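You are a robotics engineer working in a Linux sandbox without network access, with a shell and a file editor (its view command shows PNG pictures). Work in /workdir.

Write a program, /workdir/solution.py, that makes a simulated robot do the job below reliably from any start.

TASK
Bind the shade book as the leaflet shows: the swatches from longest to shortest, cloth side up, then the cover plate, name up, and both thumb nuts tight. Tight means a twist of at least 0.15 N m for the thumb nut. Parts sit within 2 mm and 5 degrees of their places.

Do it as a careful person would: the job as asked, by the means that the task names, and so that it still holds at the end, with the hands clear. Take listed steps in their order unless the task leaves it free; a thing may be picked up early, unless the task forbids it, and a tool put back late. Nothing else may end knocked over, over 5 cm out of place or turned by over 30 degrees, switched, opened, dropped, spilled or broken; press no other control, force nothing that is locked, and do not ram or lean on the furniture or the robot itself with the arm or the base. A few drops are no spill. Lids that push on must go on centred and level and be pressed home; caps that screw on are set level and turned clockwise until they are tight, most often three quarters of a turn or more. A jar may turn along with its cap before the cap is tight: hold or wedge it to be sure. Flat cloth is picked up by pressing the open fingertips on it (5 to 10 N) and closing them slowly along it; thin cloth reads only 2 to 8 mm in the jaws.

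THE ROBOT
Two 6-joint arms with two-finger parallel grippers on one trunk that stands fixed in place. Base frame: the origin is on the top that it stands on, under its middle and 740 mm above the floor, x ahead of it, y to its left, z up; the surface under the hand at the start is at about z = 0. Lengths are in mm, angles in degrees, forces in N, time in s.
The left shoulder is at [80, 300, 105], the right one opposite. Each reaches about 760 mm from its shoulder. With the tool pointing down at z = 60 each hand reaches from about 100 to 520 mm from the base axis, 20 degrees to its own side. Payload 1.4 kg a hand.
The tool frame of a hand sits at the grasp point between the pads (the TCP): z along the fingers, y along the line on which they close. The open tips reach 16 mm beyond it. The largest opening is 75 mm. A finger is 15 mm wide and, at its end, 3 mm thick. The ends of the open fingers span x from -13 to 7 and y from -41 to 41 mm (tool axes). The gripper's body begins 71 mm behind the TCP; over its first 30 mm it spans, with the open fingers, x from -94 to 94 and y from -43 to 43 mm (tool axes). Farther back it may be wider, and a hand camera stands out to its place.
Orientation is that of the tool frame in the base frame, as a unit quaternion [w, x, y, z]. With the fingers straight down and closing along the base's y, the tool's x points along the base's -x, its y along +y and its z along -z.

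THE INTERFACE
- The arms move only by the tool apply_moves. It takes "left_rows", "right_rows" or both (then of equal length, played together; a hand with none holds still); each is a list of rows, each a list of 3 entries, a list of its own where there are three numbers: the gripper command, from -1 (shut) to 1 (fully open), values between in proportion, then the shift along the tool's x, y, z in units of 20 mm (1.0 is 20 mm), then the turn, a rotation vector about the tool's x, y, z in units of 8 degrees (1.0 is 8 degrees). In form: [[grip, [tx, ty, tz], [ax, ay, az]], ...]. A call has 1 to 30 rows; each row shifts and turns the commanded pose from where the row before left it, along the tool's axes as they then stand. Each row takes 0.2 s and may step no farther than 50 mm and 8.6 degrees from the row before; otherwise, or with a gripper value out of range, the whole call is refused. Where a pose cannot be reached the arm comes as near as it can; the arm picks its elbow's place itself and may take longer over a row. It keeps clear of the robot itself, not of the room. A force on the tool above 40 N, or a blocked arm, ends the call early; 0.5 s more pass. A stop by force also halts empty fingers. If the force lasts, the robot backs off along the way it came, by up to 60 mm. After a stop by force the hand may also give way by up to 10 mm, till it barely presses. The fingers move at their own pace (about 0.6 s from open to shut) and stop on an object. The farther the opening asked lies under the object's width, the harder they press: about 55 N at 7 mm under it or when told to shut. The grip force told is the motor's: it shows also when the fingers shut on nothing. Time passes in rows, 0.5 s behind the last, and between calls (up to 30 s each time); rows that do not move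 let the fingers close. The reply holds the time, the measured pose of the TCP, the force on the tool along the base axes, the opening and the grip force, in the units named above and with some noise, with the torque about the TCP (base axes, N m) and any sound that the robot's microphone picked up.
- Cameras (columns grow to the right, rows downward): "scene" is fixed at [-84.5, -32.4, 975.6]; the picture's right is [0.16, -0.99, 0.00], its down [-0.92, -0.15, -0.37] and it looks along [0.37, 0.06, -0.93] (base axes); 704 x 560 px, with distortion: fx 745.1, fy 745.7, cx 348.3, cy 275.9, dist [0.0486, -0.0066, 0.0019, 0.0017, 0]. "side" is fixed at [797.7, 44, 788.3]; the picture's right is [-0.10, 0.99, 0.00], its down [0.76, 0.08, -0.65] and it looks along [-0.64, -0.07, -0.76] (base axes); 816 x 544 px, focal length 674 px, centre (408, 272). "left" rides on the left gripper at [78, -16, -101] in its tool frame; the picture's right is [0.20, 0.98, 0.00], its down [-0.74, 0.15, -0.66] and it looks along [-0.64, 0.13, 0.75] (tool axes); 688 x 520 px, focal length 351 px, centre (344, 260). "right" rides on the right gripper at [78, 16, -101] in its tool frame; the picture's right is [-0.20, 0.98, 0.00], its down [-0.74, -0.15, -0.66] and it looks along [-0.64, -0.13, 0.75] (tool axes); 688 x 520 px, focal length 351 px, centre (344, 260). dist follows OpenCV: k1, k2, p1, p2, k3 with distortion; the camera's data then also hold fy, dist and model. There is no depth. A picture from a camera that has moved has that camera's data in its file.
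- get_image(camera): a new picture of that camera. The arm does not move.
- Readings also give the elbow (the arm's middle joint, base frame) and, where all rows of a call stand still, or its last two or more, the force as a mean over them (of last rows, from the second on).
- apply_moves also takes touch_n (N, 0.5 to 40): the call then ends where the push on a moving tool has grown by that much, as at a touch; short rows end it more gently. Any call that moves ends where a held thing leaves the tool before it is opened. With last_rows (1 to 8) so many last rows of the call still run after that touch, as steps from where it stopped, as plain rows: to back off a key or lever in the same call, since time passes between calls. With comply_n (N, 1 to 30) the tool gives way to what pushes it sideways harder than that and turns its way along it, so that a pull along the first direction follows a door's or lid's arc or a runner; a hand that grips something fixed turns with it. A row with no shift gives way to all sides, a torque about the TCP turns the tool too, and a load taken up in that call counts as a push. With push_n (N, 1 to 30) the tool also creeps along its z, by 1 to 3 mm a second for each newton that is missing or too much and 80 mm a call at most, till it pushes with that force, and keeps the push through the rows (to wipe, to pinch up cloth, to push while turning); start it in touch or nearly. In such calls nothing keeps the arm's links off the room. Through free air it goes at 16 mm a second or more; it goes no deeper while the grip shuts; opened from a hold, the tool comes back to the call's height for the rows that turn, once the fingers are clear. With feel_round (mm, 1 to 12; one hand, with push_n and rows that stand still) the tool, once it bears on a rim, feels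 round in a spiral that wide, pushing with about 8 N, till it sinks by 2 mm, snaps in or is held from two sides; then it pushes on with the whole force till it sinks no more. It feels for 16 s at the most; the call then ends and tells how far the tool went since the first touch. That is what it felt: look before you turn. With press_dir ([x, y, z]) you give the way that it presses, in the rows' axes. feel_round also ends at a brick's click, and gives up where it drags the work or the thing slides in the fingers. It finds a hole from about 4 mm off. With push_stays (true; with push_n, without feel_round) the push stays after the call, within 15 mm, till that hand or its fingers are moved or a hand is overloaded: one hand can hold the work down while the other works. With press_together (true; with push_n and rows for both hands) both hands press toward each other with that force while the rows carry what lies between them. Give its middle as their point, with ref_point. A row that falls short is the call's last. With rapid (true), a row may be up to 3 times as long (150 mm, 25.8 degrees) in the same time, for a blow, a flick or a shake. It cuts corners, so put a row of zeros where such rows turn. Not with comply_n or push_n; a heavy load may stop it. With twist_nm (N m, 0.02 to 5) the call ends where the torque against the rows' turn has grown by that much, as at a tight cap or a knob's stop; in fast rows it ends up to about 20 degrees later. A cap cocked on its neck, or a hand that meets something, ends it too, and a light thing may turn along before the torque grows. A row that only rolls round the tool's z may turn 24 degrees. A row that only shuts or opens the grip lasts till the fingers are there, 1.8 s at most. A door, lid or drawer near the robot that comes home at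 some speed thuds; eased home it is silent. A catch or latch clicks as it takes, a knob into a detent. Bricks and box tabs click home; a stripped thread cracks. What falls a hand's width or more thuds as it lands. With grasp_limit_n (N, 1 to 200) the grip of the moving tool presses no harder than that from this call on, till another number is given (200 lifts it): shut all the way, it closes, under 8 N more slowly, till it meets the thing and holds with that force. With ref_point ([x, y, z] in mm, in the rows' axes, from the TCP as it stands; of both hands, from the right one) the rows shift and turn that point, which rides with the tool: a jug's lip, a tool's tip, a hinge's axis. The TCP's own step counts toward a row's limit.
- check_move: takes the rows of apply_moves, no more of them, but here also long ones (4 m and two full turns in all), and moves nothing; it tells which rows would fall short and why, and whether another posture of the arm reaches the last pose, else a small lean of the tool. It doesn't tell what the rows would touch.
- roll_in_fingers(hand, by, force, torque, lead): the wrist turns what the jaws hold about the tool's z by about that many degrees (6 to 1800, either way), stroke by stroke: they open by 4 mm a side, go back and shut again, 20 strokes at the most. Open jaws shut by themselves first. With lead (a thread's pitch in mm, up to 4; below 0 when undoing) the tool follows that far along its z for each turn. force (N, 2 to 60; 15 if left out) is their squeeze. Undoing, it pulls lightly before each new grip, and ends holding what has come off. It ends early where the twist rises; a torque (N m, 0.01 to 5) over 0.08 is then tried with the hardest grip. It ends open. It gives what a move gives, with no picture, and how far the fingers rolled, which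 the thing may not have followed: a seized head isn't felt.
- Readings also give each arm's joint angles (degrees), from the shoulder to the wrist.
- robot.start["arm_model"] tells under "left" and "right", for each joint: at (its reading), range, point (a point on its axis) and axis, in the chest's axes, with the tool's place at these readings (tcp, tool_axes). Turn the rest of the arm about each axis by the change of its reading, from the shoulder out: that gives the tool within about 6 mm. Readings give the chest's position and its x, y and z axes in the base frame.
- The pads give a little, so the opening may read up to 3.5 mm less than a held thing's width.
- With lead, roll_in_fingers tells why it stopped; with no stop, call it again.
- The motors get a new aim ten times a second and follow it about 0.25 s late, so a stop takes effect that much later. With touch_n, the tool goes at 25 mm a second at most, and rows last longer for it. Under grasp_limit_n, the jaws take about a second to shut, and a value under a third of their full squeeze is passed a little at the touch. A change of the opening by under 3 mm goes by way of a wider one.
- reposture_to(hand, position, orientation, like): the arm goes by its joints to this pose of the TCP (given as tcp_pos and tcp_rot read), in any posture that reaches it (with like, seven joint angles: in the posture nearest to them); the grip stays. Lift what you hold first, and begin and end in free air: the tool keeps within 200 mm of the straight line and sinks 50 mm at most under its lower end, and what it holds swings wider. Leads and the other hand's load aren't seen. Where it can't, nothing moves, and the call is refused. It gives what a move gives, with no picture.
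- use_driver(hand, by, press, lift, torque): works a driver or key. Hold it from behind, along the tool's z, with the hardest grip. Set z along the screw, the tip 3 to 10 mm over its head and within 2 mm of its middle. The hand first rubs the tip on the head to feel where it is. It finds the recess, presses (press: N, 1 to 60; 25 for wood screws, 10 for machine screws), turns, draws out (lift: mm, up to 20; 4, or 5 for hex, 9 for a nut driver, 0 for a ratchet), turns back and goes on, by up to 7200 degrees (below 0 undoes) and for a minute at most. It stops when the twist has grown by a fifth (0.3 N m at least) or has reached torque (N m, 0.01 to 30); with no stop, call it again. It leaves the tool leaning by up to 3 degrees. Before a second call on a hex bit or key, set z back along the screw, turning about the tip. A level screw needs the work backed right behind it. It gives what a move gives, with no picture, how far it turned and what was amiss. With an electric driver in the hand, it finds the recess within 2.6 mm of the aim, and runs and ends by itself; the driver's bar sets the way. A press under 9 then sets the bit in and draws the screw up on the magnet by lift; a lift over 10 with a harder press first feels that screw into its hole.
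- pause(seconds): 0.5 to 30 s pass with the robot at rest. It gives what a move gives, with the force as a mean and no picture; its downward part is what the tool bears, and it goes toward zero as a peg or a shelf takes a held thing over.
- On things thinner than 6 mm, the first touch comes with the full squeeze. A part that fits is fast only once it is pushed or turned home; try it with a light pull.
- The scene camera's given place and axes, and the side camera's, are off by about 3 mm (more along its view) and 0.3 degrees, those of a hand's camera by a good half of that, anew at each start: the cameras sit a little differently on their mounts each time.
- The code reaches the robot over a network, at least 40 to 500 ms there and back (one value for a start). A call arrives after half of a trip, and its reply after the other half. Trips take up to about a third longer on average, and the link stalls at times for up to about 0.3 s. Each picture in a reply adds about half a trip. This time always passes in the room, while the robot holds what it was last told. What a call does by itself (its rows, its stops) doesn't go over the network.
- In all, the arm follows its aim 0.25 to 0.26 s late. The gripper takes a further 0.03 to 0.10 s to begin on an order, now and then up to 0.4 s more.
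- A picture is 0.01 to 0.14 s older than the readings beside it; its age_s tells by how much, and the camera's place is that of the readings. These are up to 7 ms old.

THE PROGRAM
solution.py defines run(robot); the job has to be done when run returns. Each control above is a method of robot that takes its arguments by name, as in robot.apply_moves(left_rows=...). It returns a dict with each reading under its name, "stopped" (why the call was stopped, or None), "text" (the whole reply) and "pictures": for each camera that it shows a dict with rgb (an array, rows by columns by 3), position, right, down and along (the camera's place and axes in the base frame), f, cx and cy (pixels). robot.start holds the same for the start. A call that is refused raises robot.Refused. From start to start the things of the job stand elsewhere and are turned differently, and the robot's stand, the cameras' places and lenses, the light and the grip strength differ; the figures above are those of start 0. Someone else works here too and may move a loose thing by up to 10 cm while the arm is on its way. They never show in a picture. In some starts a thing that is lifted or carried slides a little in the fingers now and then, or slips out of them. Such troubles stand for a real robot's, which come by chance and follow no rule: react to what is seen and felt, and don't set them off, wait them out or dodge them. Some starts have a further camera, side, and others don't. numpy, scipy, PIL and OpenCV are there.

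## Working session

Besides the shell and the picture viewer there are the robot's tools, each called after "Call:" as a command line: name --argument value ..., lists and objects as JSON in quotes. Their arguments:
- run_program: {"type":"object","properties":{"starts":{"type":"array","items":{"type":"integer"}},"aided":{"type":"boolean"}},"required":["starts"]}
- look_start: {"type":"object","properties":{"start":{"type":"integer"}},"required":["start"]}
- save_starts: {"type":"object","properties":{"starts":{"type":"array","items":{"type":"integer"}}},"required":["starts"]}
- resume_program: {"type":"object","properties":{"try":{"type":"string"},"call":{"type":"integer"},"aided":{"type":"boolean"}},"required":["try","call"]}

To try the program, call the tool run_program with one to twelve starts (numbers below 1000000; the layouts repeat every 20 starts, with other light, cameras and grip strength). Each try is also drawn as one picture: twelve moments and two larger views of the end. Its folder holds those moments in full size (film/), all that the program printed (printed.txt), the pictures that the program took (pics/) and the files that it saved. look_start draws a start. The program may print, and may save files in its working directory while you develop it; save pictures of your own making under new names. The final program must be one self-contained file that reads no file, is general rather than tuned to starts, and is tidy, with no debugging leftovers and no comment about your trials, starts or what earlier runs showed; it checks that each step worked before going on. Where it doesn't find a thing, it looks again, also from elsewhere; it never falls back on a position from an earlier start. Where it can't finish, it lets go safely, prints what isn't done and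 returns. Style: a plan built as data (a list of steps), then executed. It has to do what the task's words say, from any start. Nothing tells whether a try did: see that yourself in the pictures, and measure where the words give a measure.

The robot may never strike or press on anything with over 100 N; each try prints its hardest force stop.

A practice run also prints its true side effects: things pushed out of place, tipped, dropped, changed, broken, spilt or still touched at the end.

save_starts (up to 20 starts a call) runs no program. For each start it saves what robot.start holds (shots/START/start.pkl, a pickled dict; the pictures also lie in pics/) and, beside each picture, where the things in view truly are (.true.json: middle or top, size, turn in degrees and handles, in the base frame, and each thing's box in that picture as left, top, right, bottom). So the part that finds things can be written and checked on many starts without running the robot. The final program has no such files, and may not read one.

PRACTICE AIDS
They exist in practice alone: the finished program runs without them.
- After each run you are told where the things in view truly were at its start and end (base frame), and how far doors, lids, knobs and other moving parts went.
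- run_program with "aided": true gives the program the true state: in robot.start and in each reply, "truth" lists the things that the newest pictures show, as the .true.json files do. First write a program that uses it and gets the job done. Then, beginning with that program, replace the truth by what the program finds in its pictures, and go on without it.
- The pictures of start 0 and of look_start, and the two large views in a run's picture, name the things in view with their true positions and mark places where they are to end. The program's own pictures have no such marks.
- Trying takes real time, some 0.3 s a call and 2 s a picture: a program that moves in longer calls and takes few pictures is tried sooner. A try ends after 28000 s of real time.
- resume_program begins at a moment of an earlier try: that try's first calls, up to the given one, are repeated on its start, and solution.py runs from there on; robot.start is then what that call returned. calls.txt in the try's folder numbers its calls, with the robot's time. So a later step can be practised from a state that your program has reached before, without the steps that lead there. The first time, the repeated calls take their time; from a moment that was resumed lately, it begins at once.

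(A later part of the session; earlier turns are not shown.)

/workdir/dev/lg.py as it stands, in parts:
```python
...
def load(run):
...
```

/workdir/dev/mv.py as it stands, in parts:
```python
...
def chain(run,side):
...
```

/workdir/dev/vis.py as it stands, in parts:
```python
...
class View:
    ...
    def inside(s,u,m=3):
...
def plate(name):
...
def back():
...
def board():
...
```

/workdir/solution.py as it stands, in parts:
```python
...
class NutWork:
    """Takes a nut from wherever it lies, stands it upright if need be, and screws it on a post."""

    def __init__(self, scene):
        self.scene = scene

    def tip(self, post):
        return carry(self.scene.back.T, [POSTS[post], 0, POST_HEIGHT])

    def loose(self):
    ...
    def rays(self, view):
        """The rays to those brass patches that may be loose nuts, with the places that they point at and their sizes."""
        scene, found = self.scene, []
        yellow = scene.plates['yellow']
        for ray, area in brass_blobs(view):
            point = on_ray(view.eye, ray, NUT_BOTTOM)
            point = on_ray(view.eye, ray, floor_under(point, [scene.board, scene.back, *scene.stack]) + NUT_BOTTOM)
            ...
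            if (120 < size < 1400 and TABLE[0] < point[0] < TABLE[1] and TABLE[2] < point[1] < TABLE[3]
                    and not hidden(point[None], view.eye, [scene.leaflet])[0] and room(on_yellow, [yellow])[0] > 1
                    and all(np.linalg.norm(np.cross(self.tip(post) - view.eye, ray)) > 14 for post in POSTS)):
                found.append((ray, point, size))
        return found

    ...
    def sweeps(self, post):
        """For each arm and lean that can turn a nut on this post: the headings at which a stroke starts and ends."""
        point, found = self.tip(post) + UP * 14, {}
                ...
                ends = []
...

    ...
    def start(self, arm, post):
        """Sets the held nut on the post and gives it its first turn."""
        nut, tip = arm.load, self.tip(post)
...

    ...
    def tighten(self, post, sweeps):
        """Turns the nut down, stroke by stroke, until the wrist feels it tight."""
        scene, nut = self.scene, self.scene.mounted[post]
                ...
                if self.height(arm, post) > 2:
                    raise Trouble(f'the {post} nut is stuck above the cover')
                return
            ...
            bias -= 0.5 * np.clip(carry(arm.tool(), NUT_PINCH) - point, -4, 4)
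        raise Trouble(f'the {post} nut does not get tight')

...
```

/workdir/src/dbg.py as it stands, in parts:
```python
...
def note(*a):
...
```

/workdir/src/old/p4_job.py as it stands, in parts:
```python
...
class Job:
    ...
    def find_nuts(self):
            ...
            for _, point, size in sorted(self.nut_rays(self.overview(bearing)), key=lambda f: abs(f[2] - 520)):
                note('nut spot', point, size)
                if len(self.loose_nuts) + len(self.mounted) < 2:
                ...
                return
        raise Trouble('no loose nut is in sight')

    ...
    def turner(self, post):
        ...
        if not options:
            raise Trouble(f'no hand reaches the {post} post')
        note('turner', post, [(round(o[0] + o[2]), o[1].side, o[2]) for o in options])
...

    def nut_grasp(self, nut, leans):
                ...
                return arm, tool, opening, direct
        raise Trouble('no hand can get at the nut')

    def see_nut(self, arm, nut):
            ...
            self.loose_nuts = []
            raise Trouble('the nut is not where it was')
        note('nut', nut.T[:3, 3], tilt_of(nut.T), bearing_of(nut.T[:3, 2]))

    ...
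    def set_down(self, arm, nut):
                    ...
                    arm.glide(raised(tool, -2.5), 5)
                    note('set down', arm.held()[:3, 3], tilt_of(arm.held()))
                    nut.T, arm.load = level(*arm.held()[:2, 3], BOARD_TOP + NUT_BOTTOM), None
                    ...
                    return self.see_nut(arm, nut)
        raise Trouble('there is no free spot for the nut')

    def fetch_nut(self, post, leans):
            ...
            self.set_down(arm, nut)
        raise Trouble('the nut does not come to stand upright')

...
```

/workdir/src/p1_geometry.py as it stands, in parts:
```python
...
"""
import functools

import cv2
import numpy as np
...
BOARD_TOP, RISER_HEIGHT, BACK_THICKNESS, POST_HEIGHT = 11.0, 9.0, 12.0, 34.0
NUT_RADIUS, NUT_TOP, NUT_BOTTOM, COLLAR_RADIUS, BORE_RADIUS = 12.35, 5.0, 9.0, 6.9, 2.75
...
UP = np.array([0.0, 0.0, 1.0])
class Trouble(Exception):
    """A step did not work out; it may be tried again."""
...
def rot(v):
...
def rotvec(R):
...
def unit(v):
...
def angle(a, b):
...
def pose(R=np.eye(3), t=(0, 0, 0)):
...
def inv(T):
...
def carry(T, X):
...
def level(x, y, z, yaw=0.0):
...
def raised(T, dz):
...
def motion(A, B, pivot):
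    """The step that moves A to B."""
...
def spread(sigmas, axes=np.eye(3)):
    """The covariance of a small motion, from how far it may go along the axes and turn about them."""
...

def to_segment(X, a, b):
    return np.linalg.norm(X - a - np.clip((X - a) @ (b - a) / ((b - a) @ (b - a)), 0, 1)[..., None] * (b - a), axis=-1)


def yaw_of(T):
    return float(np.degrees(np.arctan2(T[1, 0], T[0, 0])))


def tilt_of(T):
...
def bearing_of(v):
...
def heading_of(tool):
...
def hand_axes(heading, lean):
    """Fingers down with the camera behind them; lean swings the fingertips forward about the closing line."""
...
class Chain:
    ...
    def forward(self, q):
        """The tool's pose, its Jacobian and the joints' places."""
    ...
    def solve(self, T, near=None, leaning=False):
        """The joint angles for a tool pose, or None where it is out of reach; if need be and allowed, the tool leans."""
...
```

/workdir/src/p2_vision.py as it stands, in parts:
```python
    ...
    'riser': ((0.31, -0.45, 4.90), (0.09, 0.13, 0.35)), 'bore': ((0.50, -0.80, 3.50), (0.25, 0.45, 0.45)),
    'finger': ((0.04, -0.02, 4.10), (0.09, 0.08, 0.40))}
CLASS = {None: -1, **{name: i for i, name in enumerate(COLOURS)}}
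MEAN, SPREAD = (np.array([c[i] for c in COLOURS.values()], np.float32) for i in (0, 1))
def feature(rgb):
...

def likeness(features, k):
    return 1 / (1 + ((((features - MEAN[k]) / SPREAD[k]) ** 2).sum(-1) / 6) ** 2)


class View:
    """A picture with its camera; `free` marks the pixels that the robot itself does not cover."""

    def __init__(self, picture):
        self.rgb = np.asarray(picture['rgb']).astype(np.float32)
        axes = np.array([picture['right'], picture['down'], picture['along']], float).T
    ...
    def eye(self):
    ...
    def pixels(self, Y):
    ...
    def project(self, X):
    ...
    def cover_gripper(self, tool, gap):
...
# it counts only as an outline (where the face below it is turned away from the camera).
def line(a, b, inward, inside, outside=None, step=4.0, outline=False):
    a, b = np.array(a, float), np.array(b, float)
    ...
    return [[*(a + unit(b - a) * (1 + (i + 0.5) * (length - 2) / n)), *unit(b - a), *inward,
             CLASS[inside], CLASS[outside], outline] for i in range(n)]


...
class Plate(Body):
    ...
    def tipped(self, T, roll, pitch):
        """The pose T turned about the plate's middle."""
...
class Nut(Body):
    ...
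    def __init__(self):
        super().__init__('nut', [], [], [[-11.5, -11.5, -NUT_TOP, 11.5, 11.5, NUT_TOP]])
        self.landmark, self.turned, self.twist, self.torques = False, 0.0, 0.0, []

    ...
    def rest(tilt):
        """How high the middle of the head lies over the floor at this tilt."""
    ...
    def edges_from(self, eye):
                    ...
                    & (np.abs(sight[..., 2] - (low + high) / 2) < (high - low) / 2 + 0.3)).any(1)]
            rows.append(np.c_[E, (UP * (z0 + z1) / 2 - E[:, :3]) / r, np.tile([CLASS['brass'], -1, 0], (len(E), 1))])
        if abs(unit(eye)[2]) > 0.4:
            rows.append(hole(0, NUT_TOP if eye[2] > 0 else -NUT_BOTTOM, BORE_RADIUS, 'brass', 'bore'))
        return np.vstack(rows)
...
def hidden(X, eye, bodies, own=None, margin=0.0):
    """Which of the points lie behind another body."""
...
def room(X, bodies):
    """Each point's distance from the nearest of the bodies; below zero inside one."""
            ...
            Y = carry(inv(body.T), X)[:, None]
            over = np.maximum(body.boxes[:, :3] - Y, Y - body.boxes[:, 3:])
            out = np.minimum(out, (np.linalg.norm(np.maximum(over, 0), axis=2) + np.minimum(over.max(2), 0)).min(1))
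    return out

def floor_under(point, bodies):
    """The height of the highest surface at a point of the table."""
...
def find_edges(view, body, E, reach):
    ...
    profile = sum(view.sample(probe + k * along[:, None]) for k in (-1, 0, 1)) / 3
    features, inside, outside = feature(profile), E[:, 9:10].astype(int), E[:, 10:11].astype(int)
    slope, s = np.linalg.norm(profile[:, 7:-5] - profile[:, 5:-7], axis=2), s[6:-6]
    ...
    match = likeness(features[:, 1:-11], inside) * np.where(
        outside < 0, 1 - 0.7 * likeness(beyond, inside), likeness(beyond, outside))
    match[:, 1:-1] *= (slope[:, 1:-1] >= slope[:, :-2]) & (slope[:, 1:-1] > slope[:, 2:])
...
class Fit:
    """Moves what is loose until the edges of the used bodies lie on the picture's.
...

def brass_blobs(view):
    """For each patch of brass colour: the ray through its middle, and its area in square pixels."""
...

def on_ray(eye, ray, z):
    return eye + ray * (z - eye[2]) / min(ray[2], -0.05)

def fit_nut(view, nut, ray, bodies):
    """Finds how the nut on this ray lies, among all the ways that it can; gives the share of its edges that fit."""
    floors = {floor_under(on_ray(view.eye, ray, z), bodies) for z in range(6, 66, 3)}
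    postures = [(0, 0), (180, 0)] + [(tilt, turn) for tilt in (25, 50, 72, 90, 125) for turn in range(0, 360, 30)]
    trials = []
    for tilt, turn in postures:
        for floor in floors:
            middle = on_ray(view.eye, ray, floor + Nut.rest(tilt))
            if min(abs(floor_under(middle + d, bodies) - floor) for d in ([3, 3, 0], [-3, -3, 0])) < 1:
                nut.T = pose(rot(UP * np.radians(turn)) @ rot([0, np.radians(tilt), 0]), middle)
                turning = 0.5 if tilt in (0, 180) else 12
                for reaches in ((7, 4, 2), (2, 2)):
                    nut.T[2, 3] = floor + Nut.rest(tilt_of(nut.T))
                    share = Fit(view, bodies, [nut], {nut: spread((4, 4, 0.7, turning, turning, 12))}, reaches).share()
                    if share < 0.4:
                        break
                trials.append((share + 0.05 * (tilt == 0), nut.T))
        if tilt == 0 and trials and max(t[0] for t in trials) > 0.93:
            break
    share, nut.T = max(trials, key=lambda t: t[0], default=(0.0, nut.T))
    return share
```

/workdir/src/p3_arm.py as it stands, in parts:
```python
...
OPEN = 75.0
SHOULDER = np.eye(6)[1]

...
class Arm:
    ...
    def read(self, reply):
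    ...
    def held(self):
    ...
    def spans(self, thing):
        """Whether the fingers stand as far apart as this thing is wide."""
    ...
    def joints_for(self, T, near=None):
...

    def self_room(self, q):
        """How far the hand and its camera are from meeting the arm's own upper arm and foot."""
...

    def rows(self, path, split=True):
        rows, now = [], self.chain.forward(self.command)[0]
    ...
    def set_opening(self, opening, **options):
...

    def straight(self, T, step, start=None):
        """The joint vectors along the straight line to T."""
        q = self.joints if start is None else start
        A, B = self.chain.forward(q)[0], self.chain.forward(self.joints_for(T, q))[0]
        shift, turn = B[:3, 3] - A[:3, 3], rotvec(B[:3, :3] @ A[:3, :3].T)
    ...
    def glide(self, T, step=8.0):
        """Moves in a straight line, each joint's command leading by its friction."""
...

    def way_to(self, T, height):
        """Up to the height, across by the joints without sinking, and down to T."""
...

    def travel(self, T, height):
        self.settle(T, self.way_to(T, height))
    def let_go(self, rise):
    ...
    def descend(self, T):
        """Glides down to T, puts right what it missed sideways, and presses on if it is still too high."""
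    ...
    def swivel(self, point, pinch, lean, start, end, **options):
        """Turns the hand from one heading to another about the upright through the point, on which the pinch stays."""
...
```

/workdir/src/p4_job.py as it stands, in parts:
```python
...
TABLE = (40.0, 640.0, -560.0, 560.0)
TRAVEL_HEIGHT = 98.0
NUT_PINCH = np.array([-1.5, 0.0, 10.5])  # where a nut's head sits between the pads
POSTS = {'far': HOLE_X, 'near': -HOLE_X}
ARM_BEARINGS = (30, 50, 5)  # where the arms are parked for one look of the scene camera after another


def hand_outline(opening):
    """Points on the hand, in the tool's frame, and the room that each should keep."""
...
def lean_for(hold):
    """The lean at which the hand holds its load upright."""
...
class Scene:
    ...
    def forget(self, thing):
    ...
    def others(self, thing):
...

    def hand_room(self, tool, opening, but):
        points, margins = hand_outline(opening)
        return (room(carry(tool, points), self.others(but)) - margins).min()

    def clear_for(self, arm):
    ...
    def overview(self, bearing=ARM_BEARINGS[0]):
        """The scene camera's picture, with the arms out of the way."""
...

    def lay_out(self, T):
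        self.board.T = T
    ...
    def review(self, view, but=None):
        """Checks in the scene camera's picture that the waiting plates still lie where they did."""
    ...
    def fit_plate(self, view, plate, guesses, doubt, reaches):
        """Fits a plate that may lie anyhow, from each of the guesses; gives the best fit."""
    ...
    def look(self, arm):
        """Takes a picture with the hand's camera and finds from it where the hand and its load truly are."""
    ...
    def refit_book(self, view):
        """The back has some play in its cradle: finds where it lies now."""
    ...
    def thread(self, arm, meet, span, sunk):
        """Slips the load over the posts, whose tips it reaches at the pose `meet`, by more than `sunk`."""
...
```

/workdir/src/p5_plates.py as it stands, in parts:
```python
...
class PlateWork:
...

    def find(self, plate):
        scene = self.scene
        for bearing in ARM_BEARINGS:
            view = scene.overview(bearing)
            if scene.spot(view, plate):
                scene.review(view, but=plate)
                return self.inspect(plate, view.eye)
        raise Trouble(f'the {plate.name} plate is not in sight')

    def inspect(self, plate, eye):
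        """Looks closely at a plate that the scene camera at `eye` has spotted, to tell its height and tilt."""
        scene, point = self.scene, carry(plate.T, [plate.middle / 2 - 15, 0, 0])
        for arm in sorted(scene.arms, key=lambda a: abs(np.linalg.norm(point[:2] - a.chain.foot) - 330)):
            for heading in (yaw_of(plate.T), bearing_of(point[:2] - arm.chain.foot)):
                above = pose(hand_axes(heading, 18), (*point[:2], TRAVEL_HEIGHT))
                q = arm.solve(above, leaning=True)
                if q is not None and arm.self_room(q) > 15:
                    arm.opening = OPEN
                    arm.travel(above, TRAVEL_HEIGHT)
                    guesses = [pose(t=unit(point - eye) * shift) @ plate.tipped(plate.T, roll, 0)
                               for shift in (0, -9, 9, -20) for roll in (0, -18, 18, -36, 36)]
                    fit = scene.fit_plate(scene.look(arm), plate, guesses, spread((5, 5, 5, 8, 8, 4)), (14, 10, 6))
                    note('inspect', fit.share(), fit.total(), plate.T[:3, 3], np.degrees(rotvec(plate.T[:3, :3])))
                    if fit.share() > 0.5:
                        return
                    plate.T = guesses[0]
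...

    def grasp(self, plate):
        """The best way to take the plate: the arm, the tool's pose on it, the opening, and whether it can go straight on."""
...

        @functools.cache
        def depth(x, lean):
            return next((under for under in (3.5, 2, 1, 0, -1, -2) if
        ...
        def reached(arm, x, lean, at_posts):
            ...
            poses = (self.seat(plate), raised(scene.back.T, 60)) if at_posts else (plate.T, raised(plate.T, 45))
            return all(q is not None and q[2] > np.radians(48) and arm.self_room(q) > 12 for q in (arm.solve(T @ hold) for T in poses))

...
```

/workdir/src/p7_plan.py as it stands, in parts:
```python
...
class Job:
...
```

```bash
cd /workdir/src; mkdir -p old/v13; cp *.py old/v13/; python3 - <<'E'
import re
def sub(f,a,b,n=1):
    s=open(f).read(); assert s.count(a)>=1,(f,a); open(f,'w').write(s.replace(a,b) if n==0 else s.replace(a,b,n))
def between(f,a,b,new):
    s=open(f).read(); i=s.index(a); j=s.index(b,i) if b else len(s); open(f,'w').write(s[:i]+new+s[j:])
# geometry
between('p1_geometry.py','def to_segment','def yaw_of','''def backed(T, distance):
    return T @ pose(t=-UP * distance)


def outside(over):
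    """The distance from a box, given how far the points lie beyond its faces; below zero inside."""
    return np.linalg.norm(np.maximum(over, 0), axis=-1) + np.minimum(over.max(-1), 0)


''')
# vision
f='p2_vision.py'
sub(f,"""    'finger': ((0.04, -0.02, 4.10), (0.09, 0.08, 0.40))}""","""    'finger': ((0.04, -0.02, 4.10), (0.09, 0.08, 0.40)), 'gleam': ((0.02, -0.45, 5.45), (0.05, 0.30, 0.15))}""")
between(f,'def likeness','class View','''def likeness(features, k):
    """How well colours fit a surface's; what may gleam may as well show as plain brass."""
    like = 1 / (1 + ((((features - MEAN[k]) / SPREAD[k]) ** 2).sum(-1) / 6) ** 2)
    if np.any(k == CLASS['gleam']):
        return np.maximum(like, likeness(features, CLASS['brass']) * (k == CLASS['gleam']))
    return like


''')
sub(f,"np.tile([CLASS['brass'], -1, 0], (len(E), 1))","np.tile([CLASS['gleam'], -1, 0], (len(E), 1))")
sub(f,"BORE_RADIUS, 'brass', 'bore')","BORE_RADIUS, 'gleam', 'bore')")
sub(f,"""            over = np.maximum(body.boxes[:, :3] - Y, Y - body.boxes[:, 3:])
            out = np.minimum(out, (np.linalg.norm(np.maximum(over, 0), axis=2) + np.minimum(over.max(2), 0)).min(1))
""","""            out = np.minimum(out, outside(np.maximum(body.boxes[:, :3] - Y, Y - body.boxes[:, 3:])).min(1))
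""")
sub(f,"""        outside < 0, 1 - 0.7 * likeness(beyond, inside), likeness(beyond, outside))""","""        around < 0, 1 - 0.7 * likeness(beyond, inside), likeness(beyond, around))""")
sub(f,"features, inside, outside = feature","features, inside, around = feature")
sub(f,"def line(a, b, inward, inside, outside=None,","def line(a, b, inward, inside, around=None,")
sub(f,"CLASS[inside], CLASS[outside], outline]","CLASS[inside], CLASS[around], outline]")
between(f,'def fit_nut',None,'''def fit_nut(view, nut, ray, bodies):
    """Finds how the nut on this ray lies, among all the ways that it can; gives the share of its edges that fit.

    Where its top gleams, only its near wall shows as brass: so it is also sought a little behind the ray.
    """
    floors = {floor_under(on_ray(view.eye, ray, z), bodies) for z in range(6, 66, 3)}
    postures = [(tilt, 0, behind) for tilt in (0, 180) for behind in (9, 0)] + [
        (tilt, turn, 0) for tilt in (25, 50, 72, 90, 125) for turn in range(0, 360, 30)]
    trials = []
    for tilt, turn, behind in postures:
        for floor in floors:
            middle = on_ray(view.eye, ray, floor + Nut.rest(tilt)) + behind * unit(ray * [1, 1, 0])
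            if min(abs(floor_under(middle + d, bodies) - floor) for d in ([3, 3, 0], [-3, -3, 0])) < 1:
                nut.T = pose(rot(UP * np.radians(turn)) @ rot([0, np.radians(tilt), 0]), middle)
                turning = 0.5 if tilt in (0, 180) else 12
                for reaches in ((8, 5, 3), (2, 2)):
                    nut.T[2, 3] = floor + Nut.rest(tilt_of(nut.T))
                    share = Fit(view, bodies, [nut], {nut: spread((4, 4, 0.7, turning, turning, 12))}, reaches).share()
                    if share < 0.4:
                        break
                trials.append((share + 0.05 * (tilt in (0, 180)), nut.T))
        if (tilt, behind) == (180, 0) and trials and max(t[0] for t in trials) > 0.95:
            break
    share, nut.T = max(trials, key=lambda t: t[0], default=(0.0, nut.T))
    return share
''')
# arm
f='p3_arm.py'
between(f,'    def self_room','    def rows','''    def self_room(self, q, opening=None, shifts=np.zeros((1, 3))):
        """How far the hand, shifted by each of the shifts, is from the robot's own foot, shoulder, upper arm and trunk."""
        T, _, points = self.chain.forward(q)
        half = (opening or (self.gap if self.load else self.opening)) / 2
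        balls = np.array([(74, -17 * self.sign, -116, 46)] + [(x, side * y, z, radius) for side in (-1, 1) for x, y, z, radius in (
            (-2, half, 0, 35), (-9, half + 6, -58, 47), (-36, half + 11, 9, 17), (-66, half + 26, -31, 18),
            (4, 46, -94, 22), (-62, 18, -91, 59))])
        X, turret, upper = carry(T, balls[:, :3]) + shifts[:, None], rot(UP * q[0]), unit(points[2] - points[1])
        boxes = ((X - points[0] * [1, 1, 0], (12, 85, 48)), ((X - points[1]) @ turret + [22, 0, 14], (33, 18, 25)), (X, (35, 35, 900)),
                 ((X - points[1]) @ np.c_[np.cross(turret[:, 1], upper), turret[:, 1], upper] - UP * 130, (21, 2, 143)))
        return (outside(np.array([np.abs(Y) - size for Y, size in boxes])) - balls[:, 3]).min((0, 2)).squeeze()

''')
between(f,'    def way_to','    def travel','''    def kept_clear(self, T, near, need):
        """The joint angles for the reading T, moved outward as far as the hand needs to keep clear of the robot."""
        outward, best = unit([*(T[:2, 3] - self.chain.foot), 0]), (-np.inf, None)
        for out in range(0, 130, 5):
            near = self.chain.solve(pose(t=outward * out) @ T, near, True)
            if near is None or best[0] > need:
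                break
            best = max(best, (self.self_room(near), near), key=lambda b: b[0])
        if best[1] is None:
            raise Trouble(f'the {self.side} hand has no way past {np.round(T[:3, 3])}')
        return best[1]

    def column(self, q, rise):
        """The joint vectors from q upward."""
        T, way, own = self.chain.forward(q)[0], [q], self.self_room(q)
        for dz in np.linspace(0, rise, int(max(0.0, rise) / 18 + 1.9))[1:]:
            way.append(self.kept_clear(raised(T, dz), way[-1], min(SELF_ROOM, own - 6 + 0.3 * dz)))
        return way

    def way_to(self, T, height):
        """Up to the height, across by the joints without sinking, and down to T."""
        way, down = self.column(self.joints, height - self.tool()[2, 3]), self.column(self.joints_for(T), height - T[2, 3])
        a, b = way[-1], down[-1]
        A, B = (self.chain.forward(q)[0] for q in (a, b))
        n = int(max(np.linalg.norm(B[:3, 3] - A[:3, 3]) / 35, np.degrees(np.abs(b - a).max()) / 7)) + 2
        for k in (1 - np.cos(np.arange(1, n) * np.pi / n)) / 2:
            q = a + (b - a) * k
            between = self.chain.forward(q)[0]
            between[2, 3] = A[2, 3] + (B[2, 3] - A[2, 3]) * k
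            way.append(self.kept_clear(between, q, min(SELF_ROOM, self.self_room(a) + 100 * k, self.self_room(b) + 100 * (1 - k)) - 1))
        return way[1:] + down[::-1]

''')
sub(f,"SHOULDER = np.eye(6)[1]","SELF_ROOM = 18.0  # what the hand keeps from the robot itself where it can\nSHOULDER = np.eye(6)[1]")
sub(f,'''    def straight(self, T, step, start=None):
        """The joint vectors along the straight line to T."""
        q = self.joints if start is None else start
''','''    def straight(self, T, step):
        """The joint vectors along the straight line to T."""
        q = self.joints
''')
sub(f,'''    def self_room(self''','''    def suits(self, T, opening, need):
        """Whether the arm reaches T with its elbow well bent and this much room from the robot itself."""
        q = self.solve(T) if np.linalg.norm(T[:2, 3] - self.chain.foot) < 620 else None
        return q is not None and q[2] > np.radians(42) and self.self_room(q, opening) > need

    def self_room(self''')
# scene
f='p4_job.py'
sub(f,'''    def lay_out(self''','''    def close_views(self, point, distance):
        """Looks at a point with a hand's camera, from one side after another; yields the pictures."""
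        for arm in sorted(self.arms, key=lambda a: abs(np.linalg.norm(point[:2] - a.chain.foot) - 300)):
            for turn in (0, -55, 55):
                for lean in (15, 0, 30, -15, -30, 42):
                    tool = backed(pose(hand_axes(bearing_of(point[:2] - arm.chain.foot) + turn, lean), point), distance)
                    if arm.suits(tool, OPEN, SELF_ROOM) and self.hand_room(tool, OPEN, None) > 10:
                        self.clear_for(arm)
                        arm.opening = OPEN
                        arm.travel(tool, TRAVEL_HEIGHT)
                        yield self.look(arm)
                        break

    def searching(self):
        """Yields picture after picture to find something in: the scene camera's first, then the hands' from all round."""
        for bearing in ARM_BEARINGS:
            yield self.overview(bearing)
        for x, y in SEARCH_POINTS:
            yield from itertools.islice(self.close_views(np.array([x, y, 0.0]), 170), 1)

    def lay_out(self''')
sub(f,"for one look of the scene camera after another\n","""for one look of the scene camera after another
SEARCH_POINTS = [(x, side * y) for side in (-1, 1) for x, y in (
    (120, 400), (260, 480), (450, 420), (290, 290), (130, 190), (150, 30), (320, 110), (470, 160))]
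""")
sub('p1_geometry.py',"import functools\n","import functools\nimport itertools\n")
# plates
f='p5_plates.py'
between(f,'    def find(self, plate)','    def grasp','''    def find(self, plate):
        scene = self.scene
        for i, view in enumerate(scene.searching()):
            if scene.spot(view, plate):
                if i < len(ARM_BEARINGS):
                    scene.review(view, but=plate)
                if self.inspect(plate, view.eye):
                    return
                scene.forget(plate)
        raise Trouble(f'the {plate.name} plate is not in sight')

    def inspect(self, plate, eye):
        """Looks closely at a plate that a camera at `eye` has spotted, to tell its height and tilt."""
        point = carry(plate.T, [plate.middle / 2 - 15, 0, 0])
        guesses = [pose(t=unit(point - eye) * shift) @ plate.tipped(plate.T, roll, 0)
                   for shift in (0, -9, 9, -20) for roll in (0, -18, 18, -36, 36)]
        for view in itertools.islice(self.scene.close_views(point, 80), 3):
            fit = self.scene.fit_plate(view, plate, guesses, spread((5, 5, 5, 8, 8, 4)), (14, 10, 6))
            note('inspect', fit.share(), fit.total(), plate.T[:3, 3], np.degrees(rotvec(plate.T[:3, :3])))
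            if fit.share() > 0.5:
                return True
            plate.T = guesses[0]
        return False

''')
sub(f,"""            return all(q is not None and q[2] > np.radians(48) and arm.self_room(q) > 12 for q in (arm.solve(T @ hold) for T in poses))""",
"""            return all(q is not None and q[2] > np.radians(48) and arm.self_room(q, OPEN) > 8 for q in (arm.solve(T @ hold) for T in poses))""")
E
cat > p6_nuts.py <<'E'


# ---------------------------------------------------------------- the nuts

TIGHT = 0.25  # N m beyond the arm's friction, which leaves a margin over the 0.15 that are asked for
TWIST_PER_DEGREE = 0.0024  # how fast the twist grows once a nut bears on the cover
STROKE = 120.0
NUT_OPENING = 42.0
LEANS = (-44.0, 48.0)  # how far the hand can lean either way with its fingertips on the board
PINCHES = np.array([(x, 0, z) for x in np.arange(-9.5, 7, 2) for z in np.arange(8.5, 17, 2)])


def pinching(point, heading, lean):
    R = hand_axes(heading, lean)
    return pose(R, point - R @ NUT_PINCH)


def bite(pinches, axis):
    """How far within the pads' outline a nut's rim lies, at each of these places between them."""
    x, _, z = (pinches + np.array([-4.5, -2, 0, 2, 4.5])[:, None, None] * axis).T
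    return np.sort(np.min([14.7 - z, 5.5 - x, 0.77 * (x + 6.3 + 0.82 * (14.7 - z))], 0))[:, -2]


class NutWork:
    """Takes a nut from wherever it lies, stands it upright if need be, and screws it on a post."""

    def __init__(self, scene):
        self.scene = scene

    def tip(self, post):
        return carry(self.scene.back.T, [POSTS[post], 0, POST_HEIGHT])

    def loose(self):
        return [body for body in self.scene.known if isinstance(body, Nut) and body not in self.scene.mounted.values()]

    def rays(self, view):
        """The rays to those brass patches that may be loose nuts, with the places that they point at and their sizes."""
        scene, found = self.scene, []
        yellow = scene.plates['yellow']
        for ray, area in brass_blobs(view):
            point = on_ray(view.eye, ray, NUT_BOTTOM)
            point = on_ray(view.eye, ray, floor_under(point, [scene.board, scene.back, *scene.stack]) + NUT_BOTTOM)
            size = area * (np.linalg.norm(point - view.eye) / view.f[0]) ** 2
            on_yellow = on_ray(view.eye, ray, yellow.T[2, 3] + 0.2)[None]
            if (90 < size < 1400 and TABLE[0] < point[0] < TABLE[1] and TABLE[2] < point[1] < TABLE[3]
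                    and not hidden(point[None], view.eye, [scene.leaflet])[0]
                    and (size < 900 and yellow.landmark and room(on_yellow, [yellow])[0] > -1 or room(on_yellow, [yellow])[0] > 1)
                    and all(np.linalg.norm(np.cross(self.tip(post) - view.eye, ray)) > (17 if post in scene.mounted else 8 * (size < 250))
                            for post in POSTS)):
                found.append((ray, point, size))
        return found

    def made_out(self, view, nut):
        """Fits the nut in a close picture; tells whether it is there."""
        before = nut.T
        for ray, _, _ in sorted(self.rays(view), key=lambda r: np.linalg.norm(r[1] - before[:3, 3]))[:2]:
            share = fit_nut(view, nut, ray, [body for body in self.scene.others(nut) if not isinstance(body, Nut)])
            note('nut', share, nut.T[:3, 3], tilt_of(nut.T), bearing_of(nut.T[:3, 2]))
            if share > 0.55:
                for twin in self.loose():
                    if twin is not nut and np.linalg.norm((twin.T - nut.T)[:3, 3]) < 14:
                        self.scene.forget(twin)
                return True
        nut.T = before
        return False

    def find(self):
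        """Gives a loose nut that has been made out from close by."""
        scene = self.scene
        for view in scene.searching():
            for nut in self.loose():
                scene.forget(nut)
            for _, point, size in sorted(self.rays(view), key=lambda f: abs(f[2] - 480))[:3]:
                note('nut spot', point, size)
                scene.known.append(Nut())
                scene.known[-1].T = level(*point)
            for nut in self.loose():
                if any(self.made_out(close, nut) for close in itertools.islice(scene.close_views(nut.T[:3, 3], 70), 2)):
                    return nut
                scene.forget(nut)
        raise Trouble('no loose nut is in sight')

    def see(self, arm, nut):
        if not self.made_out(self.scene.look(arm), nut) and not any(
                self.made_out(close, nut) for close in itertools.islice(self.scene.close_views(nut.T[:3, 3], 70), 1)):
            self.scene.forget(nut)
            raise Trouble('the nut is not where it was')

    def sweeps(self, post):
        """For each arm and lean that can turn a nut on this post: the headings at which a stroke starts and ends."""
        point, found = self.tip(post) + UP * 14, {}
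        for arm in self.scene.arms:
            bearing = bearing_of(point[:2] - arm.chain.foot)
            for lean in (15, 20, 25, 30):
                ends = []
                for sign in (1, -1):
                    q, end = None, 0
                    for turn in range(0, int(STROKE / 2) + 11, 10):
                        q = arm.solve(pinching(point, bearing + sign * turn, lean), q)
                        if q is None or q[2] < np.radians(45):
                            break
                        end = min(turn, STROKE / 2)
                    ends.append(bearing + sign * end)
                if ends[0] - ends[1] >= 0.8 * STROKE:
                    found[arm, lean] = ends
        if not found:
            raise Trouble(f'no hand reaches the {post} post')
        note('sweeps', post, [(a.side, l, round(e[0] - e[1])) for (a, l), e in found.items()])
        return found

    def attitudes(self, nut, sweeps):
        """The hands' attitudes that put the pads on the nut's rim, best first: those that leave the fewest regrips."""
        point, axis, tilt, options = nut.T[:3, 3], nut.T[:3, 2], tilt_of(nut.T), []
        for arm in self.scene.arms:
            bearing, distance = bearing_of(point[:2] - arm.chain.foot), np.linalg.norm(point[:2] - arm.chain.foot)
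            for heading in bearing_of(axis) * (tilt % 175 > 5) + np.arange(0, 360, 15) if distance < 600 else ():
                turn = abs((heading - bearing + 180) % 360 - 180)
                for bank, lean in itertools.product((0, -12, 12, -24, 24), (-40, -32, -22, -10, 5, 15, 20, 25, 30, 38, 45)):
                    R = rot(UP * np.radians(heading)) @ rot([np.radians(bank), 0, 0]) @ hand_axes(0, lean)
                    skew, upright = abs(90 - angle(R[:, 1], axis)), lean_for(inv(pose(R)) @ nut.T)
                    left = abs(upright - np.clip(upright, *LEANS))
                    regrips = 0 if tilt < 12 and (arm, lean) in sweeps else 1 + (left > 26) + (left > 101)
                    if skew < 26 and turn < 140:
                        options.append((100 * regrips + 1.5 * left % 130 * (regrips < 3) + 1.5 * skew + 0.5 * abs(bank) + 0.1 * turn
                                        + 0.3 * abs(lean - 10) + 0.3 * max(0.0, distance - 430) + 30 * (abs(upright) > 40), arm, R))
        return sorted(options, key=lambda o: o[0])

    def grasp(self, nut, sweeps):
        """The best way to take the nut: the arm, the tool's pose and the opening."""
        scene, ranked, misses = self.scene, [], nut.misses
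        for cost, arm, R in self.attitudes(nut, sweeps):
            if len(ranked) > 4 and cost > ranked[4][0]:
                break
            tool = pose(R, nut.T[:3, 3] - R @ NUT_PINCH)
            q = arm.chain.solve(tool)
            if q is None:
                continue
            depth = bite(PINCHES, R.T @ nut.T[:3, 2])
            shifts, depth = (NUT_PINCH - PINCHES[depth > 1.5]) @ R.T, depth[depth > 1.5]
            cost = cost + 6 * np.maximum(0, 5.5 - depth) + np.linalg.norm(shifts, axis=1) + 40 * sum(
                np.linalg.norm(rotvec(R @ missed.T)) < 0.4 for missed in misses)
            for opening in (NUT_OPENING, 35.0):
                own = arm.self_room(q, opening, shifts)
                if own.max() > 3:
                    free = scene.hand_room(tool, opening + 2, nut, shifts)
                    total = np.where((own > 3) & (free > 0), cost + 2 * (NUT_OPENING - opening)
                                     + 8 * np.maximum(0, 2 - free) + 10 * np.maximum(0, SELF_ROOM - own), np.inf)
                    best = pose(t=shifts[total.argmin()]) @ tool
                    if total.min() < np.inf and all(arm.suits(T, opening, 2) for T in (best, backed(best, 32))):
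                        ranked = sorted([*ranked, (total.min(), arm, best, opening)], key=lambda r: r[0])
        for cost, arm, tool, opening in ranked[:20]:
            arm.opening = opening
            if arm.reaches(arm.way_to(backed(tool, 32), TRAVEL_HEIGHT) + [arm.joints_for(tool)]):
                note('grasp', cost, arm.side, tool[:3, 3], 'lean', lean_for(inv(tool)), 'heading', heading_of(tool), 'bank', 90 - angle(tool[:3, 1], UP),
                     'pinch', carry(inv(tool), nut.T[:3, 3]), opening, 'own', arm.self_room(arm.joints_for(tool)), 'free', scene.hand_room(tool, opening + 2, nut))
                return arm, tool, opening
        raise Trouble('no hand can get at the nut')

    def pick(self, nut, sweeps):
        scene = self.scene
        for _ in range(5):
            arm, tool, opening = self.grasp(nut, sweeps)
            planned, hover = nut.T, backed(tool, 32)
            step = motion(arm.tool(), hover, hover[:3, 3])
            scene.clear_for(arm)
            arm.opening = opening
            arm.travel(hover, TRAVEL_HEIGHT * (np.linalg.norm(step * [1, 1, 0, 90, 90, 90]) > 30))
            hover = arm.tool()
            self.see(arm, nut)
            if (angle(planned[:3, 2], nut.T[:3, 2]) < 12 and np.linalg.norm((nut.T - planned)[:3, 3]) < 5
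                    and np.linalg.norm((arm.tool() - hover)[:3, 3]) < 15):
                break
        else:
            raise Trouble('the nut cannot be made out for sure')
        tool[:3, 3] += (nut.T - planned)[:3, 3]
        arm.descend(tool)
        hold = inv(arm.tool()) @ nut.T
        note('closing', hold[:3, 3] - carry(inv(tool), nut.T[:3, 3]))
        arm.set_opening(0)
        if not arm.spans(nut):
            nut.misses.append(tool[:3, :3])
            arm.opening = opening
            arm.glide(backed(arm.tool(), 32), 12)
            self.see(arm, nut)
            return None
        arm.load, arm.hold = nut, pose(hand_axes(0, lean_for(hold)).T, hold[:3, 3] * [1, 0, 1])
        arm.glide(raised(arm.tool(), 14), 7)
        scene.look(arm)
        return arm

    def berth(self, arm):
        """The tool's pose that sets the held nut down on the board as upright as can be, where it can be taken again."""
        scene, nut, upright = self.scene, arm.load, lean_for(arm.hold)
        spots = carry(scene.board.T, [(x, y, 0) for x in range(-120, 121, 20) for y in range(-280, 281, 20)])
        ring = np.array([(r * np.cos(a), r * np.sin(a), 6) for a in np.arange(16) * np.pi / 8 for r in (17, 34)])
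        spots = sorted((p for p in spots if room(p + ring, scene.others(nut)).min() > 4),
                       key=lambda p: max(abs(np.linalg.norm(p[:2] - a.chain.foot) - 300) for a in scene.arms))
        for lean, spot, turn in itertools.product(np.clip(upright, *LEANS) * np.array([1, 0.92, 0.8, 0.5]), spots, (0, -45, 45, -85, 85)):
            heading = bearing_of(spot[:2] - arm.chain.foot) + turn
            tool = pose(hand_axes(heading, lean))
            tool[:3, 3] = spot + UP * Nut.rest(tilt_of(tool @ arm.hold)) - (tool @ arm.hold)[:3, 3]
            poses = [tool] + [pinching(spot + UP * NUT_RADIUS, heading, -35 * np.sign(lean))] * int(abs(upright - lean) > 45)
            if (all(scene.hand_room(raised(T, 3), NUT_OPENING + 2, nut) > 0 for T in poses)
                    and all(arm.suits(raised(T, dz), NUT_OPENING, SELF_ROOM) for T in poses for dz in (0, 25))):
                return tool
        raise Trouble('there is no free spot for the nut')

    def put_back(self, arm):
        scene, nut, tool = self.scene, arm.load, self.berth(arm)
        arm.travel(raised(tool, 22), TRAVEL_HEIGHT)
        scene.look(arm)
        tool[2, 3] += BOARD_TOP + Nut.rest(tilt_of(tool @ arm.hold)) - (tool @ arm.hold)[2, 3]
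        arm.descend(raised(tool, -1))
        note('set down', arm.held()[:3, 3], tilt_of(arm.held()))
        nut.T, nut.misses = arm.held(), []
        arm.let_go(32)
        self.see(arm, nut)

    def fetch(self, nut, sweeps):
        """Gives the arm that ends holding the nut upright, in a way that suits the post."""
        for _ in range(8):
            arm = self.pick(nut, sweeps)
            if arm:
                if (any(arm is a and abs(lean - lean_for(arm.hold)) < 6 for a, lean in sweeps)
                        and bite(arm.hold[None, :3, 3], arm.hold[:3, 2])[0] > 3):
                    return arm
                self.put_back(arm)
        raise Trouble('the nut does not come to stand upright')

    def start(self, arm, post):
        """Sets the held nut on the post and gives it its first turn."""
        tip = self.tip(post)
        heading = bearing_of(tip[:2] - arm.chain.foot)
        arm.hold = pose(hand_axes(0, lean_for(arm.hold)).T, arm.hold[:3, 3])
        self.scene.thread(arm, level(*tip + UP * (NUT_BOTTOM - 1), heading), 0, 1.5)
        self.scene.mounted[post], arm.load = arm.load, None
        arm.swivel(tip + UP * 1, arm.hold[:3, 3], lean_for(arm.hold), heading_of(arm.tool()), heading - 45)
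        note('started', arm.held()[:3, 3] - tip)
        arm.let_go(28)

    def height(self, arm, post):
        """Looks how far the nut on the post stands over the cover; None where the picture does not tell."""
        scene, nut, view = self.scene, self.scene.mounted[post], self.scene.look(arm)
        scene.refit_book(view)
        seat, trials = carry(scene.stack[-1].T, [POSTS[post], 0, NUT_BOTTOM]), []
        for dz in (0, 4.5, 10):
            nut.T = level(*seat + UP * dz)
            share = Fit(view, scene.known, [nut], {nut: spread((0.6, 0.6, 3, 1, 1, 1))}, (8, 5, 3, 2)).share()
            trials.append((share, nut.T))
        share, T = max(trials, key=lambda t: t[0])
        note('on post', share, T[:3, 3] - seat, tilt_of(T))
        nut.T = level(*seat + UP * 2)
        return T[2, 3] - seat[2] if share > 0.45 else None

    def tighten(self, post, sweeps):
        """Turns the nut down, stroke by stroke, until the wrist feels it tight."""
        scene, nut = self.scene, self.scene.mounted[post]
        (arm, lean), (start, end) = max(sweeps.items(), key=lambda s: s[1][0] - s[1][1] - s[0][1]
                                        - 0.05 * np.linalg.norm(self.tip(post)[:2] - s[0][0].chain.foot) + 10 * (not s[0][0].parked))
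        scene.clear_for(arm)
        arm.opening = NUT_OPENING
        arm.travel(raised(pinching(self.tip(post), start, lean), 30), TRAVEL_HEIGHT)
        self.height(arm, post)
        point, bias, twist = self.tip(post) + UP * 2, np.zeros(3), nut.twist
        arm.descend(pinching(point, start, lean))
        for _ in range(32):
            arm.set_opening(0)
            if not arm.spans(nut):
                scene.forget(nut)
                raise Trouble(f'the fingers find no nut on the {post} post')
            turn = np.clip((TIGHT + 0.06 - twist) / TWIST_PER_DEGREE, 20, start - end)
            try:
                arm.swivel(point + bias * [0.5, 0.5, 1], NUT_PINCH, lean, start, start - turn, twist_nm=TIGHT + 0.1)
                twist = arm.torque[2] - np.median(nut.torques)
                nut.torques.append(arm.torque[2])
            except Stopped:
                if not arm.spans(nut):
                    raise
                twist = TIGHT
            nut.turned, nut.twist = nut.turned + start - heading_of(arm.tool()), twist
            note('stroke', nut.turned, twist, arm.torque, arm.gap, carry(arm.tool(), NUT_PINCH) - point, bias, np.degrees(arm.command - arm.joints))
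            if twist >= TIGHT:
                arm.let_go(30)
                height = self.height(arm, post)
                if nut.turned < 1700 and (height is None or height > 2):
                    raise Trouble(f'the {post} nut is stuck above the cover')
                return
            arm.set_opening(NUT_OPENING)
            arm.swivel(point + bias, NUT_PINCH, lean, heading_of(arm.tool()), start)
            bias -= 0.5 * np.clip(carry(arm.tool(), NUT_PINCH) - point, -4, 4)
        raise Trouble(f'the {post} nut does not get tight')

    def fasten(self, post):
        scene, sweeps = self.scene, self.sweeps(post)
        while post not in scene.mounted:
            nut = self.find()
            under = [p for p in POSTS if p not in scene.mounted and np.linalg.norm((nut.T[:3, 3] - self.tip(p))[:2]) < 9]
            if under and tilt_of(nut.T) < 15:
                scene.mounted[under[0]] = nut
            else:
                self.start(self.fetch(nut, sweeps), post)
        self.tighten(post, sweeps)
E
python3 - <<'E'
def sub(f,a,b,n=1):
    s=open(f).read(); assert s.count(a)>=1,(f,a); open(f,'w').write(s.replace(a,b) if n==0 else s.replace(a,b,n))
sub('p4_job.py','''    def hand_room(self, tool, opening, but):
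        points, margins = hand_outline(opening)
        return (room(carry(tool, points), self.others(but)) - margins).min()
''','''    def hand_room(self, tool, opening, but, shifts=np.zeros((1, 3))):
        """How far the hand, shifted by each of the shifts, is from everything but one thing, beyond its margins."""
        (points, margins), others = hand_outline(opening), self.others(but)
        points = carry(tool, points)
        free, reach = room(points, others) - margins, np.linalg.norm(shifts, axis=1).max()
        near = free <= free.min() + 2 * reach
        return (room((points[near] + shifts[:, None]).reshape(-1, 3), others).reshape(len(shifts), -1) - margins[near]).min(1).squeeze()
''')
sub('p4_job.py','def hand_outline','@functools.cache\ndef hand_outline')
sub('p2_vision.py',"self.landmark, self.turned, self.twist, self.torques = False, 0.0, 0.0, []","self.landmark, self.misses = False, []\n        self.turned, self.twist, self.torques = 0.0, 0.0, [0.08]")
sub('p6_nuts.py',"                    and (size < 900 and yellow.landmark and room(on_yellow, [yellow])[0] > -1 or room(on_yellow, [yellow])[0] > 1)\n","")
sub('p6_nuts.py',"[scene.leaflet])[0]\n","[scene.leaflet])[0] and room(on_yellow, [yellow])[0] > 1\n")
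sub('p6_nuts.py',"1.5 * left % 130 * (regrips < 3)","1.5 * (left - 45 * (regrips - 1)) * (0 < regrips < 3)")
sub('p6_nuts.py'," + 30 * (abs(upright) > 40), arm",", arm")
E
cd ../dev; cat v2.py
```

```text
from off import *
import collections
res=collections.defaultdict(list)
def rebuild(l):
    out=[]
    for n,T in l['bodies']:
        b={'board':Board,'back':Back,'posts':Posts,'nut':Nut}[n]() if n not in LENGTH else Plate(n); b.T=T; out.append(b)
    return out
if __name__=='__main__':
  for run in ['011_start21','011_start23','010_start22']:
    for l in load(run):
        if 'T' not in l: continue
        v=View(pic(l)); v.T=l['T']; v.cover_gripper(l['tool'],l['gap']); B=rebuild(l); board=B[0]
        for name,(x,y) in RISERS.items():
            for end,mid in (('tail',x-LENGTH[name]/2+18),('head',x+LENGTH[name]/2-13.5)):
                r=Body('r',rectangle(-5,5,-16,16,0,'riser',1.5)); T0=r.T=board.T@pose(t=(mid,y,9))
                if np.linalg.norm(r.T[:3,3]-v.eye)>260 or len(visible_edges(v,r,B[1:]))<50: continue
                f=Fit(v,B[1:],[r],{r:spread((3,1,0.01,.01,.01,.01))},(8,5,3,2))
                if f.share()>0.6: res[name,end].append([*(inv(T0)@r.T)[:2,3],f.share()])
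  for k,v in res.items(): print(k,len(v),np.median(v,0),np.std(v,0))
```

```bash
cd /workdir/src; python3 - <<'E'
def sub(f,a,b,n=1):
    s=open(f).read(); assert s.count(a)>=1,(f,a); open(f,'w').write(s.replace(a,b) if n==0 else s.replace(a,b,n))
def between(f,a,b,new):
    s=open(f).read(); i=s.index(a); j=s.index(b,i) if b else len(s); open(f,'w').write(s[:i]+new+s[j:])
between('p2_vision.py','def brass_blobs','def on_ray','''def brass_blobs(view, ignored):
    """For each plump patch of brass colour outside the ignored points' hull: the ray through its middle, and its pixels."""
    f = feature(cv2.GaussianBlur(view.rgb, (0, 0), 0.7))
    mask = ((f[..., 1] < -0.72) & (f[..., 0] > 0) & (f[..., 0] < 0.65) & (view.free > 0)).astype(np.uint8)
    if (carry(inv(view.T), ignored)[:, 2] > 10).all():
        cv2.fillConvexPoly(mask, cv2.convexHull(np.round(view.project(ignored)).astype(np.int32)), 0)
    _, _, stats, middles = cv2.connectedComponentsWithStats(cv2.morphologyEx(mask, cv2.MORPH_OPEN, np.ones((3, 3), np.uint8)))
    return [(view.ray(u), area) for u, (*_, w, h, area) in zip(middles[1:], stats[1:]) if area > max(25, 0.12 * max(w, h) ** 2)]


''')
f='p6_nuts.py'
sub(f,"        for ray, area in brass_blobs(view):","""        strip = carry(yellow.T, list(itertools.product((yellow.tail - 3, yellow.tail + 25), (-31, 31), (-3, 1))))
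        for ray, area in brass_blobs(view, strip):""")
sub(f,"            on_yellow = on_ray(view.eye, ray, yellow.T[2, 3] + 0.2)[None]\n","")
sub(f," and room(on_yellow, [yellow])[0] > 1\n","\n")
E
cd ../dev; cat > w7.py <<'E'
from v2 import *
def checkpoint(*a): pass
class R:
    Refused=KeyError
    def check_move(s,**k): return {'text':'ok'}
def job_at(l,layout=4):
    r=R(); r.start=pickle.load(open(f'../shots/{layout}/start.pkl','rb')); j=Job(r); sc=j.scene
    Ts=dict(l['bodies']); sc.lay_out(Ts['board']); sc.back.T=sc.posts.T=Ts['back']
    for n,p in sc.plates.items(): p.T=Ts[n]; sc.stack.append(p)
    sc.known=[sc.board,sc.back,sc.posts,*sc.plates.values()]; return j
if __name__=='__main__':
  ims=[]
  for run,idx in eval(sys.argv[1]):
    L=load(run)
    for i in idx:
        l=L[i]
        if l.get('load'): continue
        j=job_at(l); v=View(pic(l)); v.T=l['T']
        if l['cam']!='scene': v.cover_gripper(l['tool'],l['gap'])
        tr=[(np.round(t['centre']),round(t['tilt'])) for t in (l['truth'] or []) if 'nut' in t['name']] if not isinstance(l['truth'],dict) else [(np.round(t['centre']),round(t['tilt'])) for t in l['truth']['things'] if 'nut' in t['name']]
        print(run,i,l['cam'],'truth',tr)
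        for ray,p,size in j.nuts.rays(v):
            n=Nut(); t=time.time(); s=fit_nut(v,n,ray,j.scene.others(n)) if l['cam']!='scene' else 0
            print('    ',p,round(size),'->',round(s,2),n.T[:3,3],round(tilt_of(n.T)),f'{time.time()-t:.1f}s')
E
python3 w7.py "[('013_start41',[41,42,47,48,49,58,60]),('013_start47',[37,38,39,41]),('013_start42',[38,39,42,43,48,49,51,53,54]),('013_start44',[38,40,43])]"
```

```text
013_start41 41 scene truth [(array([ 270., -364.,    7.]), 0), (array([ 184., -398.,    7.]), 0)]
     [ 186.8  -395.28    9.  ] 493 -> 0 [0. 0. 0.] 0 0.0s
     [ 272.98 -361.3     9.  ] 499 -> 0 [0. 0. 0.] 0 0.0s
013_start41 42 right truth [(array([ 270., -364.,    7.]), 0), (array([ 184., -398.,    7.]), 0)]
     [ 270.98 -361.95    9.  ] 455 -> 0.91 [ 270.96 -361.75    8.91] 0 2.1s
     [ 185.57 -394.25    9.  ] 434 -> 0.89 [ 185.24 -396.24    8.94] 0 1.8s
013_start41 47 right truth [(array([390., -21.,  59.]), 0), (array([ 184., -398.,    7.]), 0)]
013_start41 48 scene truth [(array([390., -21.,  59.]), 0), (array([ 184., -398.,    7.]), 0)]
     [ 186.8  -395.28    9.  ] 493 -> 0 [0. 0. 0.] 0 0.0s
     [393.38 -19.15  57.  ] 376 -> 0 [0. 0. 0.] 0 0.0s
013_start41 49 right truth [(array([390., -21.,  59.]), 0), (array([ 184., -398.,    7.]), 0)]
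     [ 185.52 -394.77    9.  ] 466 -> 0.82 [ 185.54 -395.46    8.68] 0 1.3s
013_start41 58 right truth [(array([391., -20.,  59.]), 0), (array([170.,  69.,  18.]), 0)]
     [171.78  73.37  20.  ] 505 -> 0.92 [172.01  73.95  20.02] 0 1.3s
013_start41 60 right truth [(array([391., -20.,  59.]), 0), (array([170.,  69.,  18.]), 0)]
     [171.97  72.3   20.  ] 488 -> 0.93 [172.36  73.06  19.85] 0 1.1s
013_start47 37 scene truth [(array([164.,  -6.,  12.]), 90), (array([ 211., -223.,   18.]), 0)]
     [168.36  -3.59   9.  ] 210 -> 0 [0. 0. 0.] 0 0.0s
     [ 214.46 -222.04   20.  ] 483 -> 0 [0. 0. 0.] 0 0.0s
013_start47 38 right truth [(array([164.,  -6.,  12.]), 90), (array([ 279., -170.,   18.]), 0)]
     [ 280.43 -169.6    20.  ] 494 -> 0.88 [ 282.37 -170.03   19.56] 0 1.2s
013_start47 39 right truth [(array([164.,  -6.,  12.]), 90), (array([ 279., -170.,   18.]), 0)]
     [ 275.95 -174.26   20.  ] 213 -> 0.89 [ 281.8  -169.47   20.11] 0 0.9s
013_start47 41 right truth [(array([164.,  -6.,  12.]), 90), (array([ 279., -170.,   18.]), 0)]
     [ 274.73 -174.04   20.  ] 189 -> 0.92 [ 281.92 -169.54   20.13] 0 1.4s
013_start42 38 right truth [(array([ 464., -313.,    7.]), 0), (array([ 254., -276.,    7.]), 0)]
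     [ 463.55 -315.8     9.  ] 399 -> 0.91 [ 462.59 -315.83    9.78] 5 1.2s
013_start42 39 right truth [(array([ 464., -313.,    7.]), 0), (array([ 254., -276.,    7.]), 0)]
     [ 464.22 -316.34    9.  ] 464 -> 0.9 [ 463.92 -316.21    8.85] 0 1.0s
013_start42 42 right truth [(array([266., -40.,  18.]), 0), (array([ 254., -276.,    7.]), 0)]
     [267.88 -41.84  20.  ] 499 -> 0.86 [267.98 -41.71  19.99] 0 0.8s
013_start42 43 left truth [(array([266., -40.,  18.]), 0), (array([ 254., -276.,    7.]), 0)]
     [267.61 -41.8   20.  ] 506 -> 0.97 [268.13 -42.51  19.61] 0 0.1s
013_start42 48 left truth [(array([440.,  81.,  59.]), 0), (array([ 254., -276.,    7.]), 0)]
     [473.58 102.08  20.  ] 861 -> 0.92 [466.08  93.49  35.61] 48 3.5s
013_start42 49 left truth [(array([441.,  79.,  55.]), 0), (array([ 254., -276.,    7.]), 0)]
     [446.97  50.    27.  ] 750 -> 1.0 [443.62  75.88  56.66] 0 0.2s
013_start42 51 right truth [(array([441.,  79.,  55.]), 0), (array([ 254., -276.,    7.]), 0)]
     [ 253.21 -279.37    9.  ] 343 -> 0.96 [ 255.09 -277.09    8.88] 0 0.1s
013_start42 53 scene truth [(array([441.,  79.,  55.]), 0), (array([ 261., -259.,   12.]), 90)]
     [455.65  77.91  32.  ] 381 -> 0 [0. 0. 0.] 0 0.0s
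     [ 262.67 -261.35    9.  ] 256 -> 0 [0. 0. 0.] 0 0.0s
013_start42 54 right truth [(array([441.,  79.,  55.]), 0), (array([ 261., -259.,   12.]), 90)]
     [ 261.27 -257.43    9.  ] 417 -> 0.7 [ 260.49 -259.32   12.15] 91 1.5s
013_start44 38 right truth [(array([ 102., -375.,    7.]), 0), (array([ 279., -370.,    7.]), 0)]
     [ 278.44 -369.03    9.  ] 785 -> 0.91 [ 277.86 -369.41    9.07] 0 1.6s
     [ 100.86 -374.41    9.  ] 556 -> 0.87 [ 100.85 -374.97    8.98] 0 1.1s
013_start44 40 right truth [(array([ 102., -375.,    7.]), 0), (array([ 279., -370.,    7.]), 0)]
     [ 277.53 -369.31    9.  ] 467 -> 0.91 [ 277.57 -369.64    9.18] 0 1.4s
013_start44 43 right truth [(array([ 102., -375.,    7.]), 0), (array([ 251., -382.,    7.]), 180)]
     [ 247.59 -379.04    9.  ] 435 -> 0.86 [ 250.56 -382.3     4.92] 180 1.2s
```

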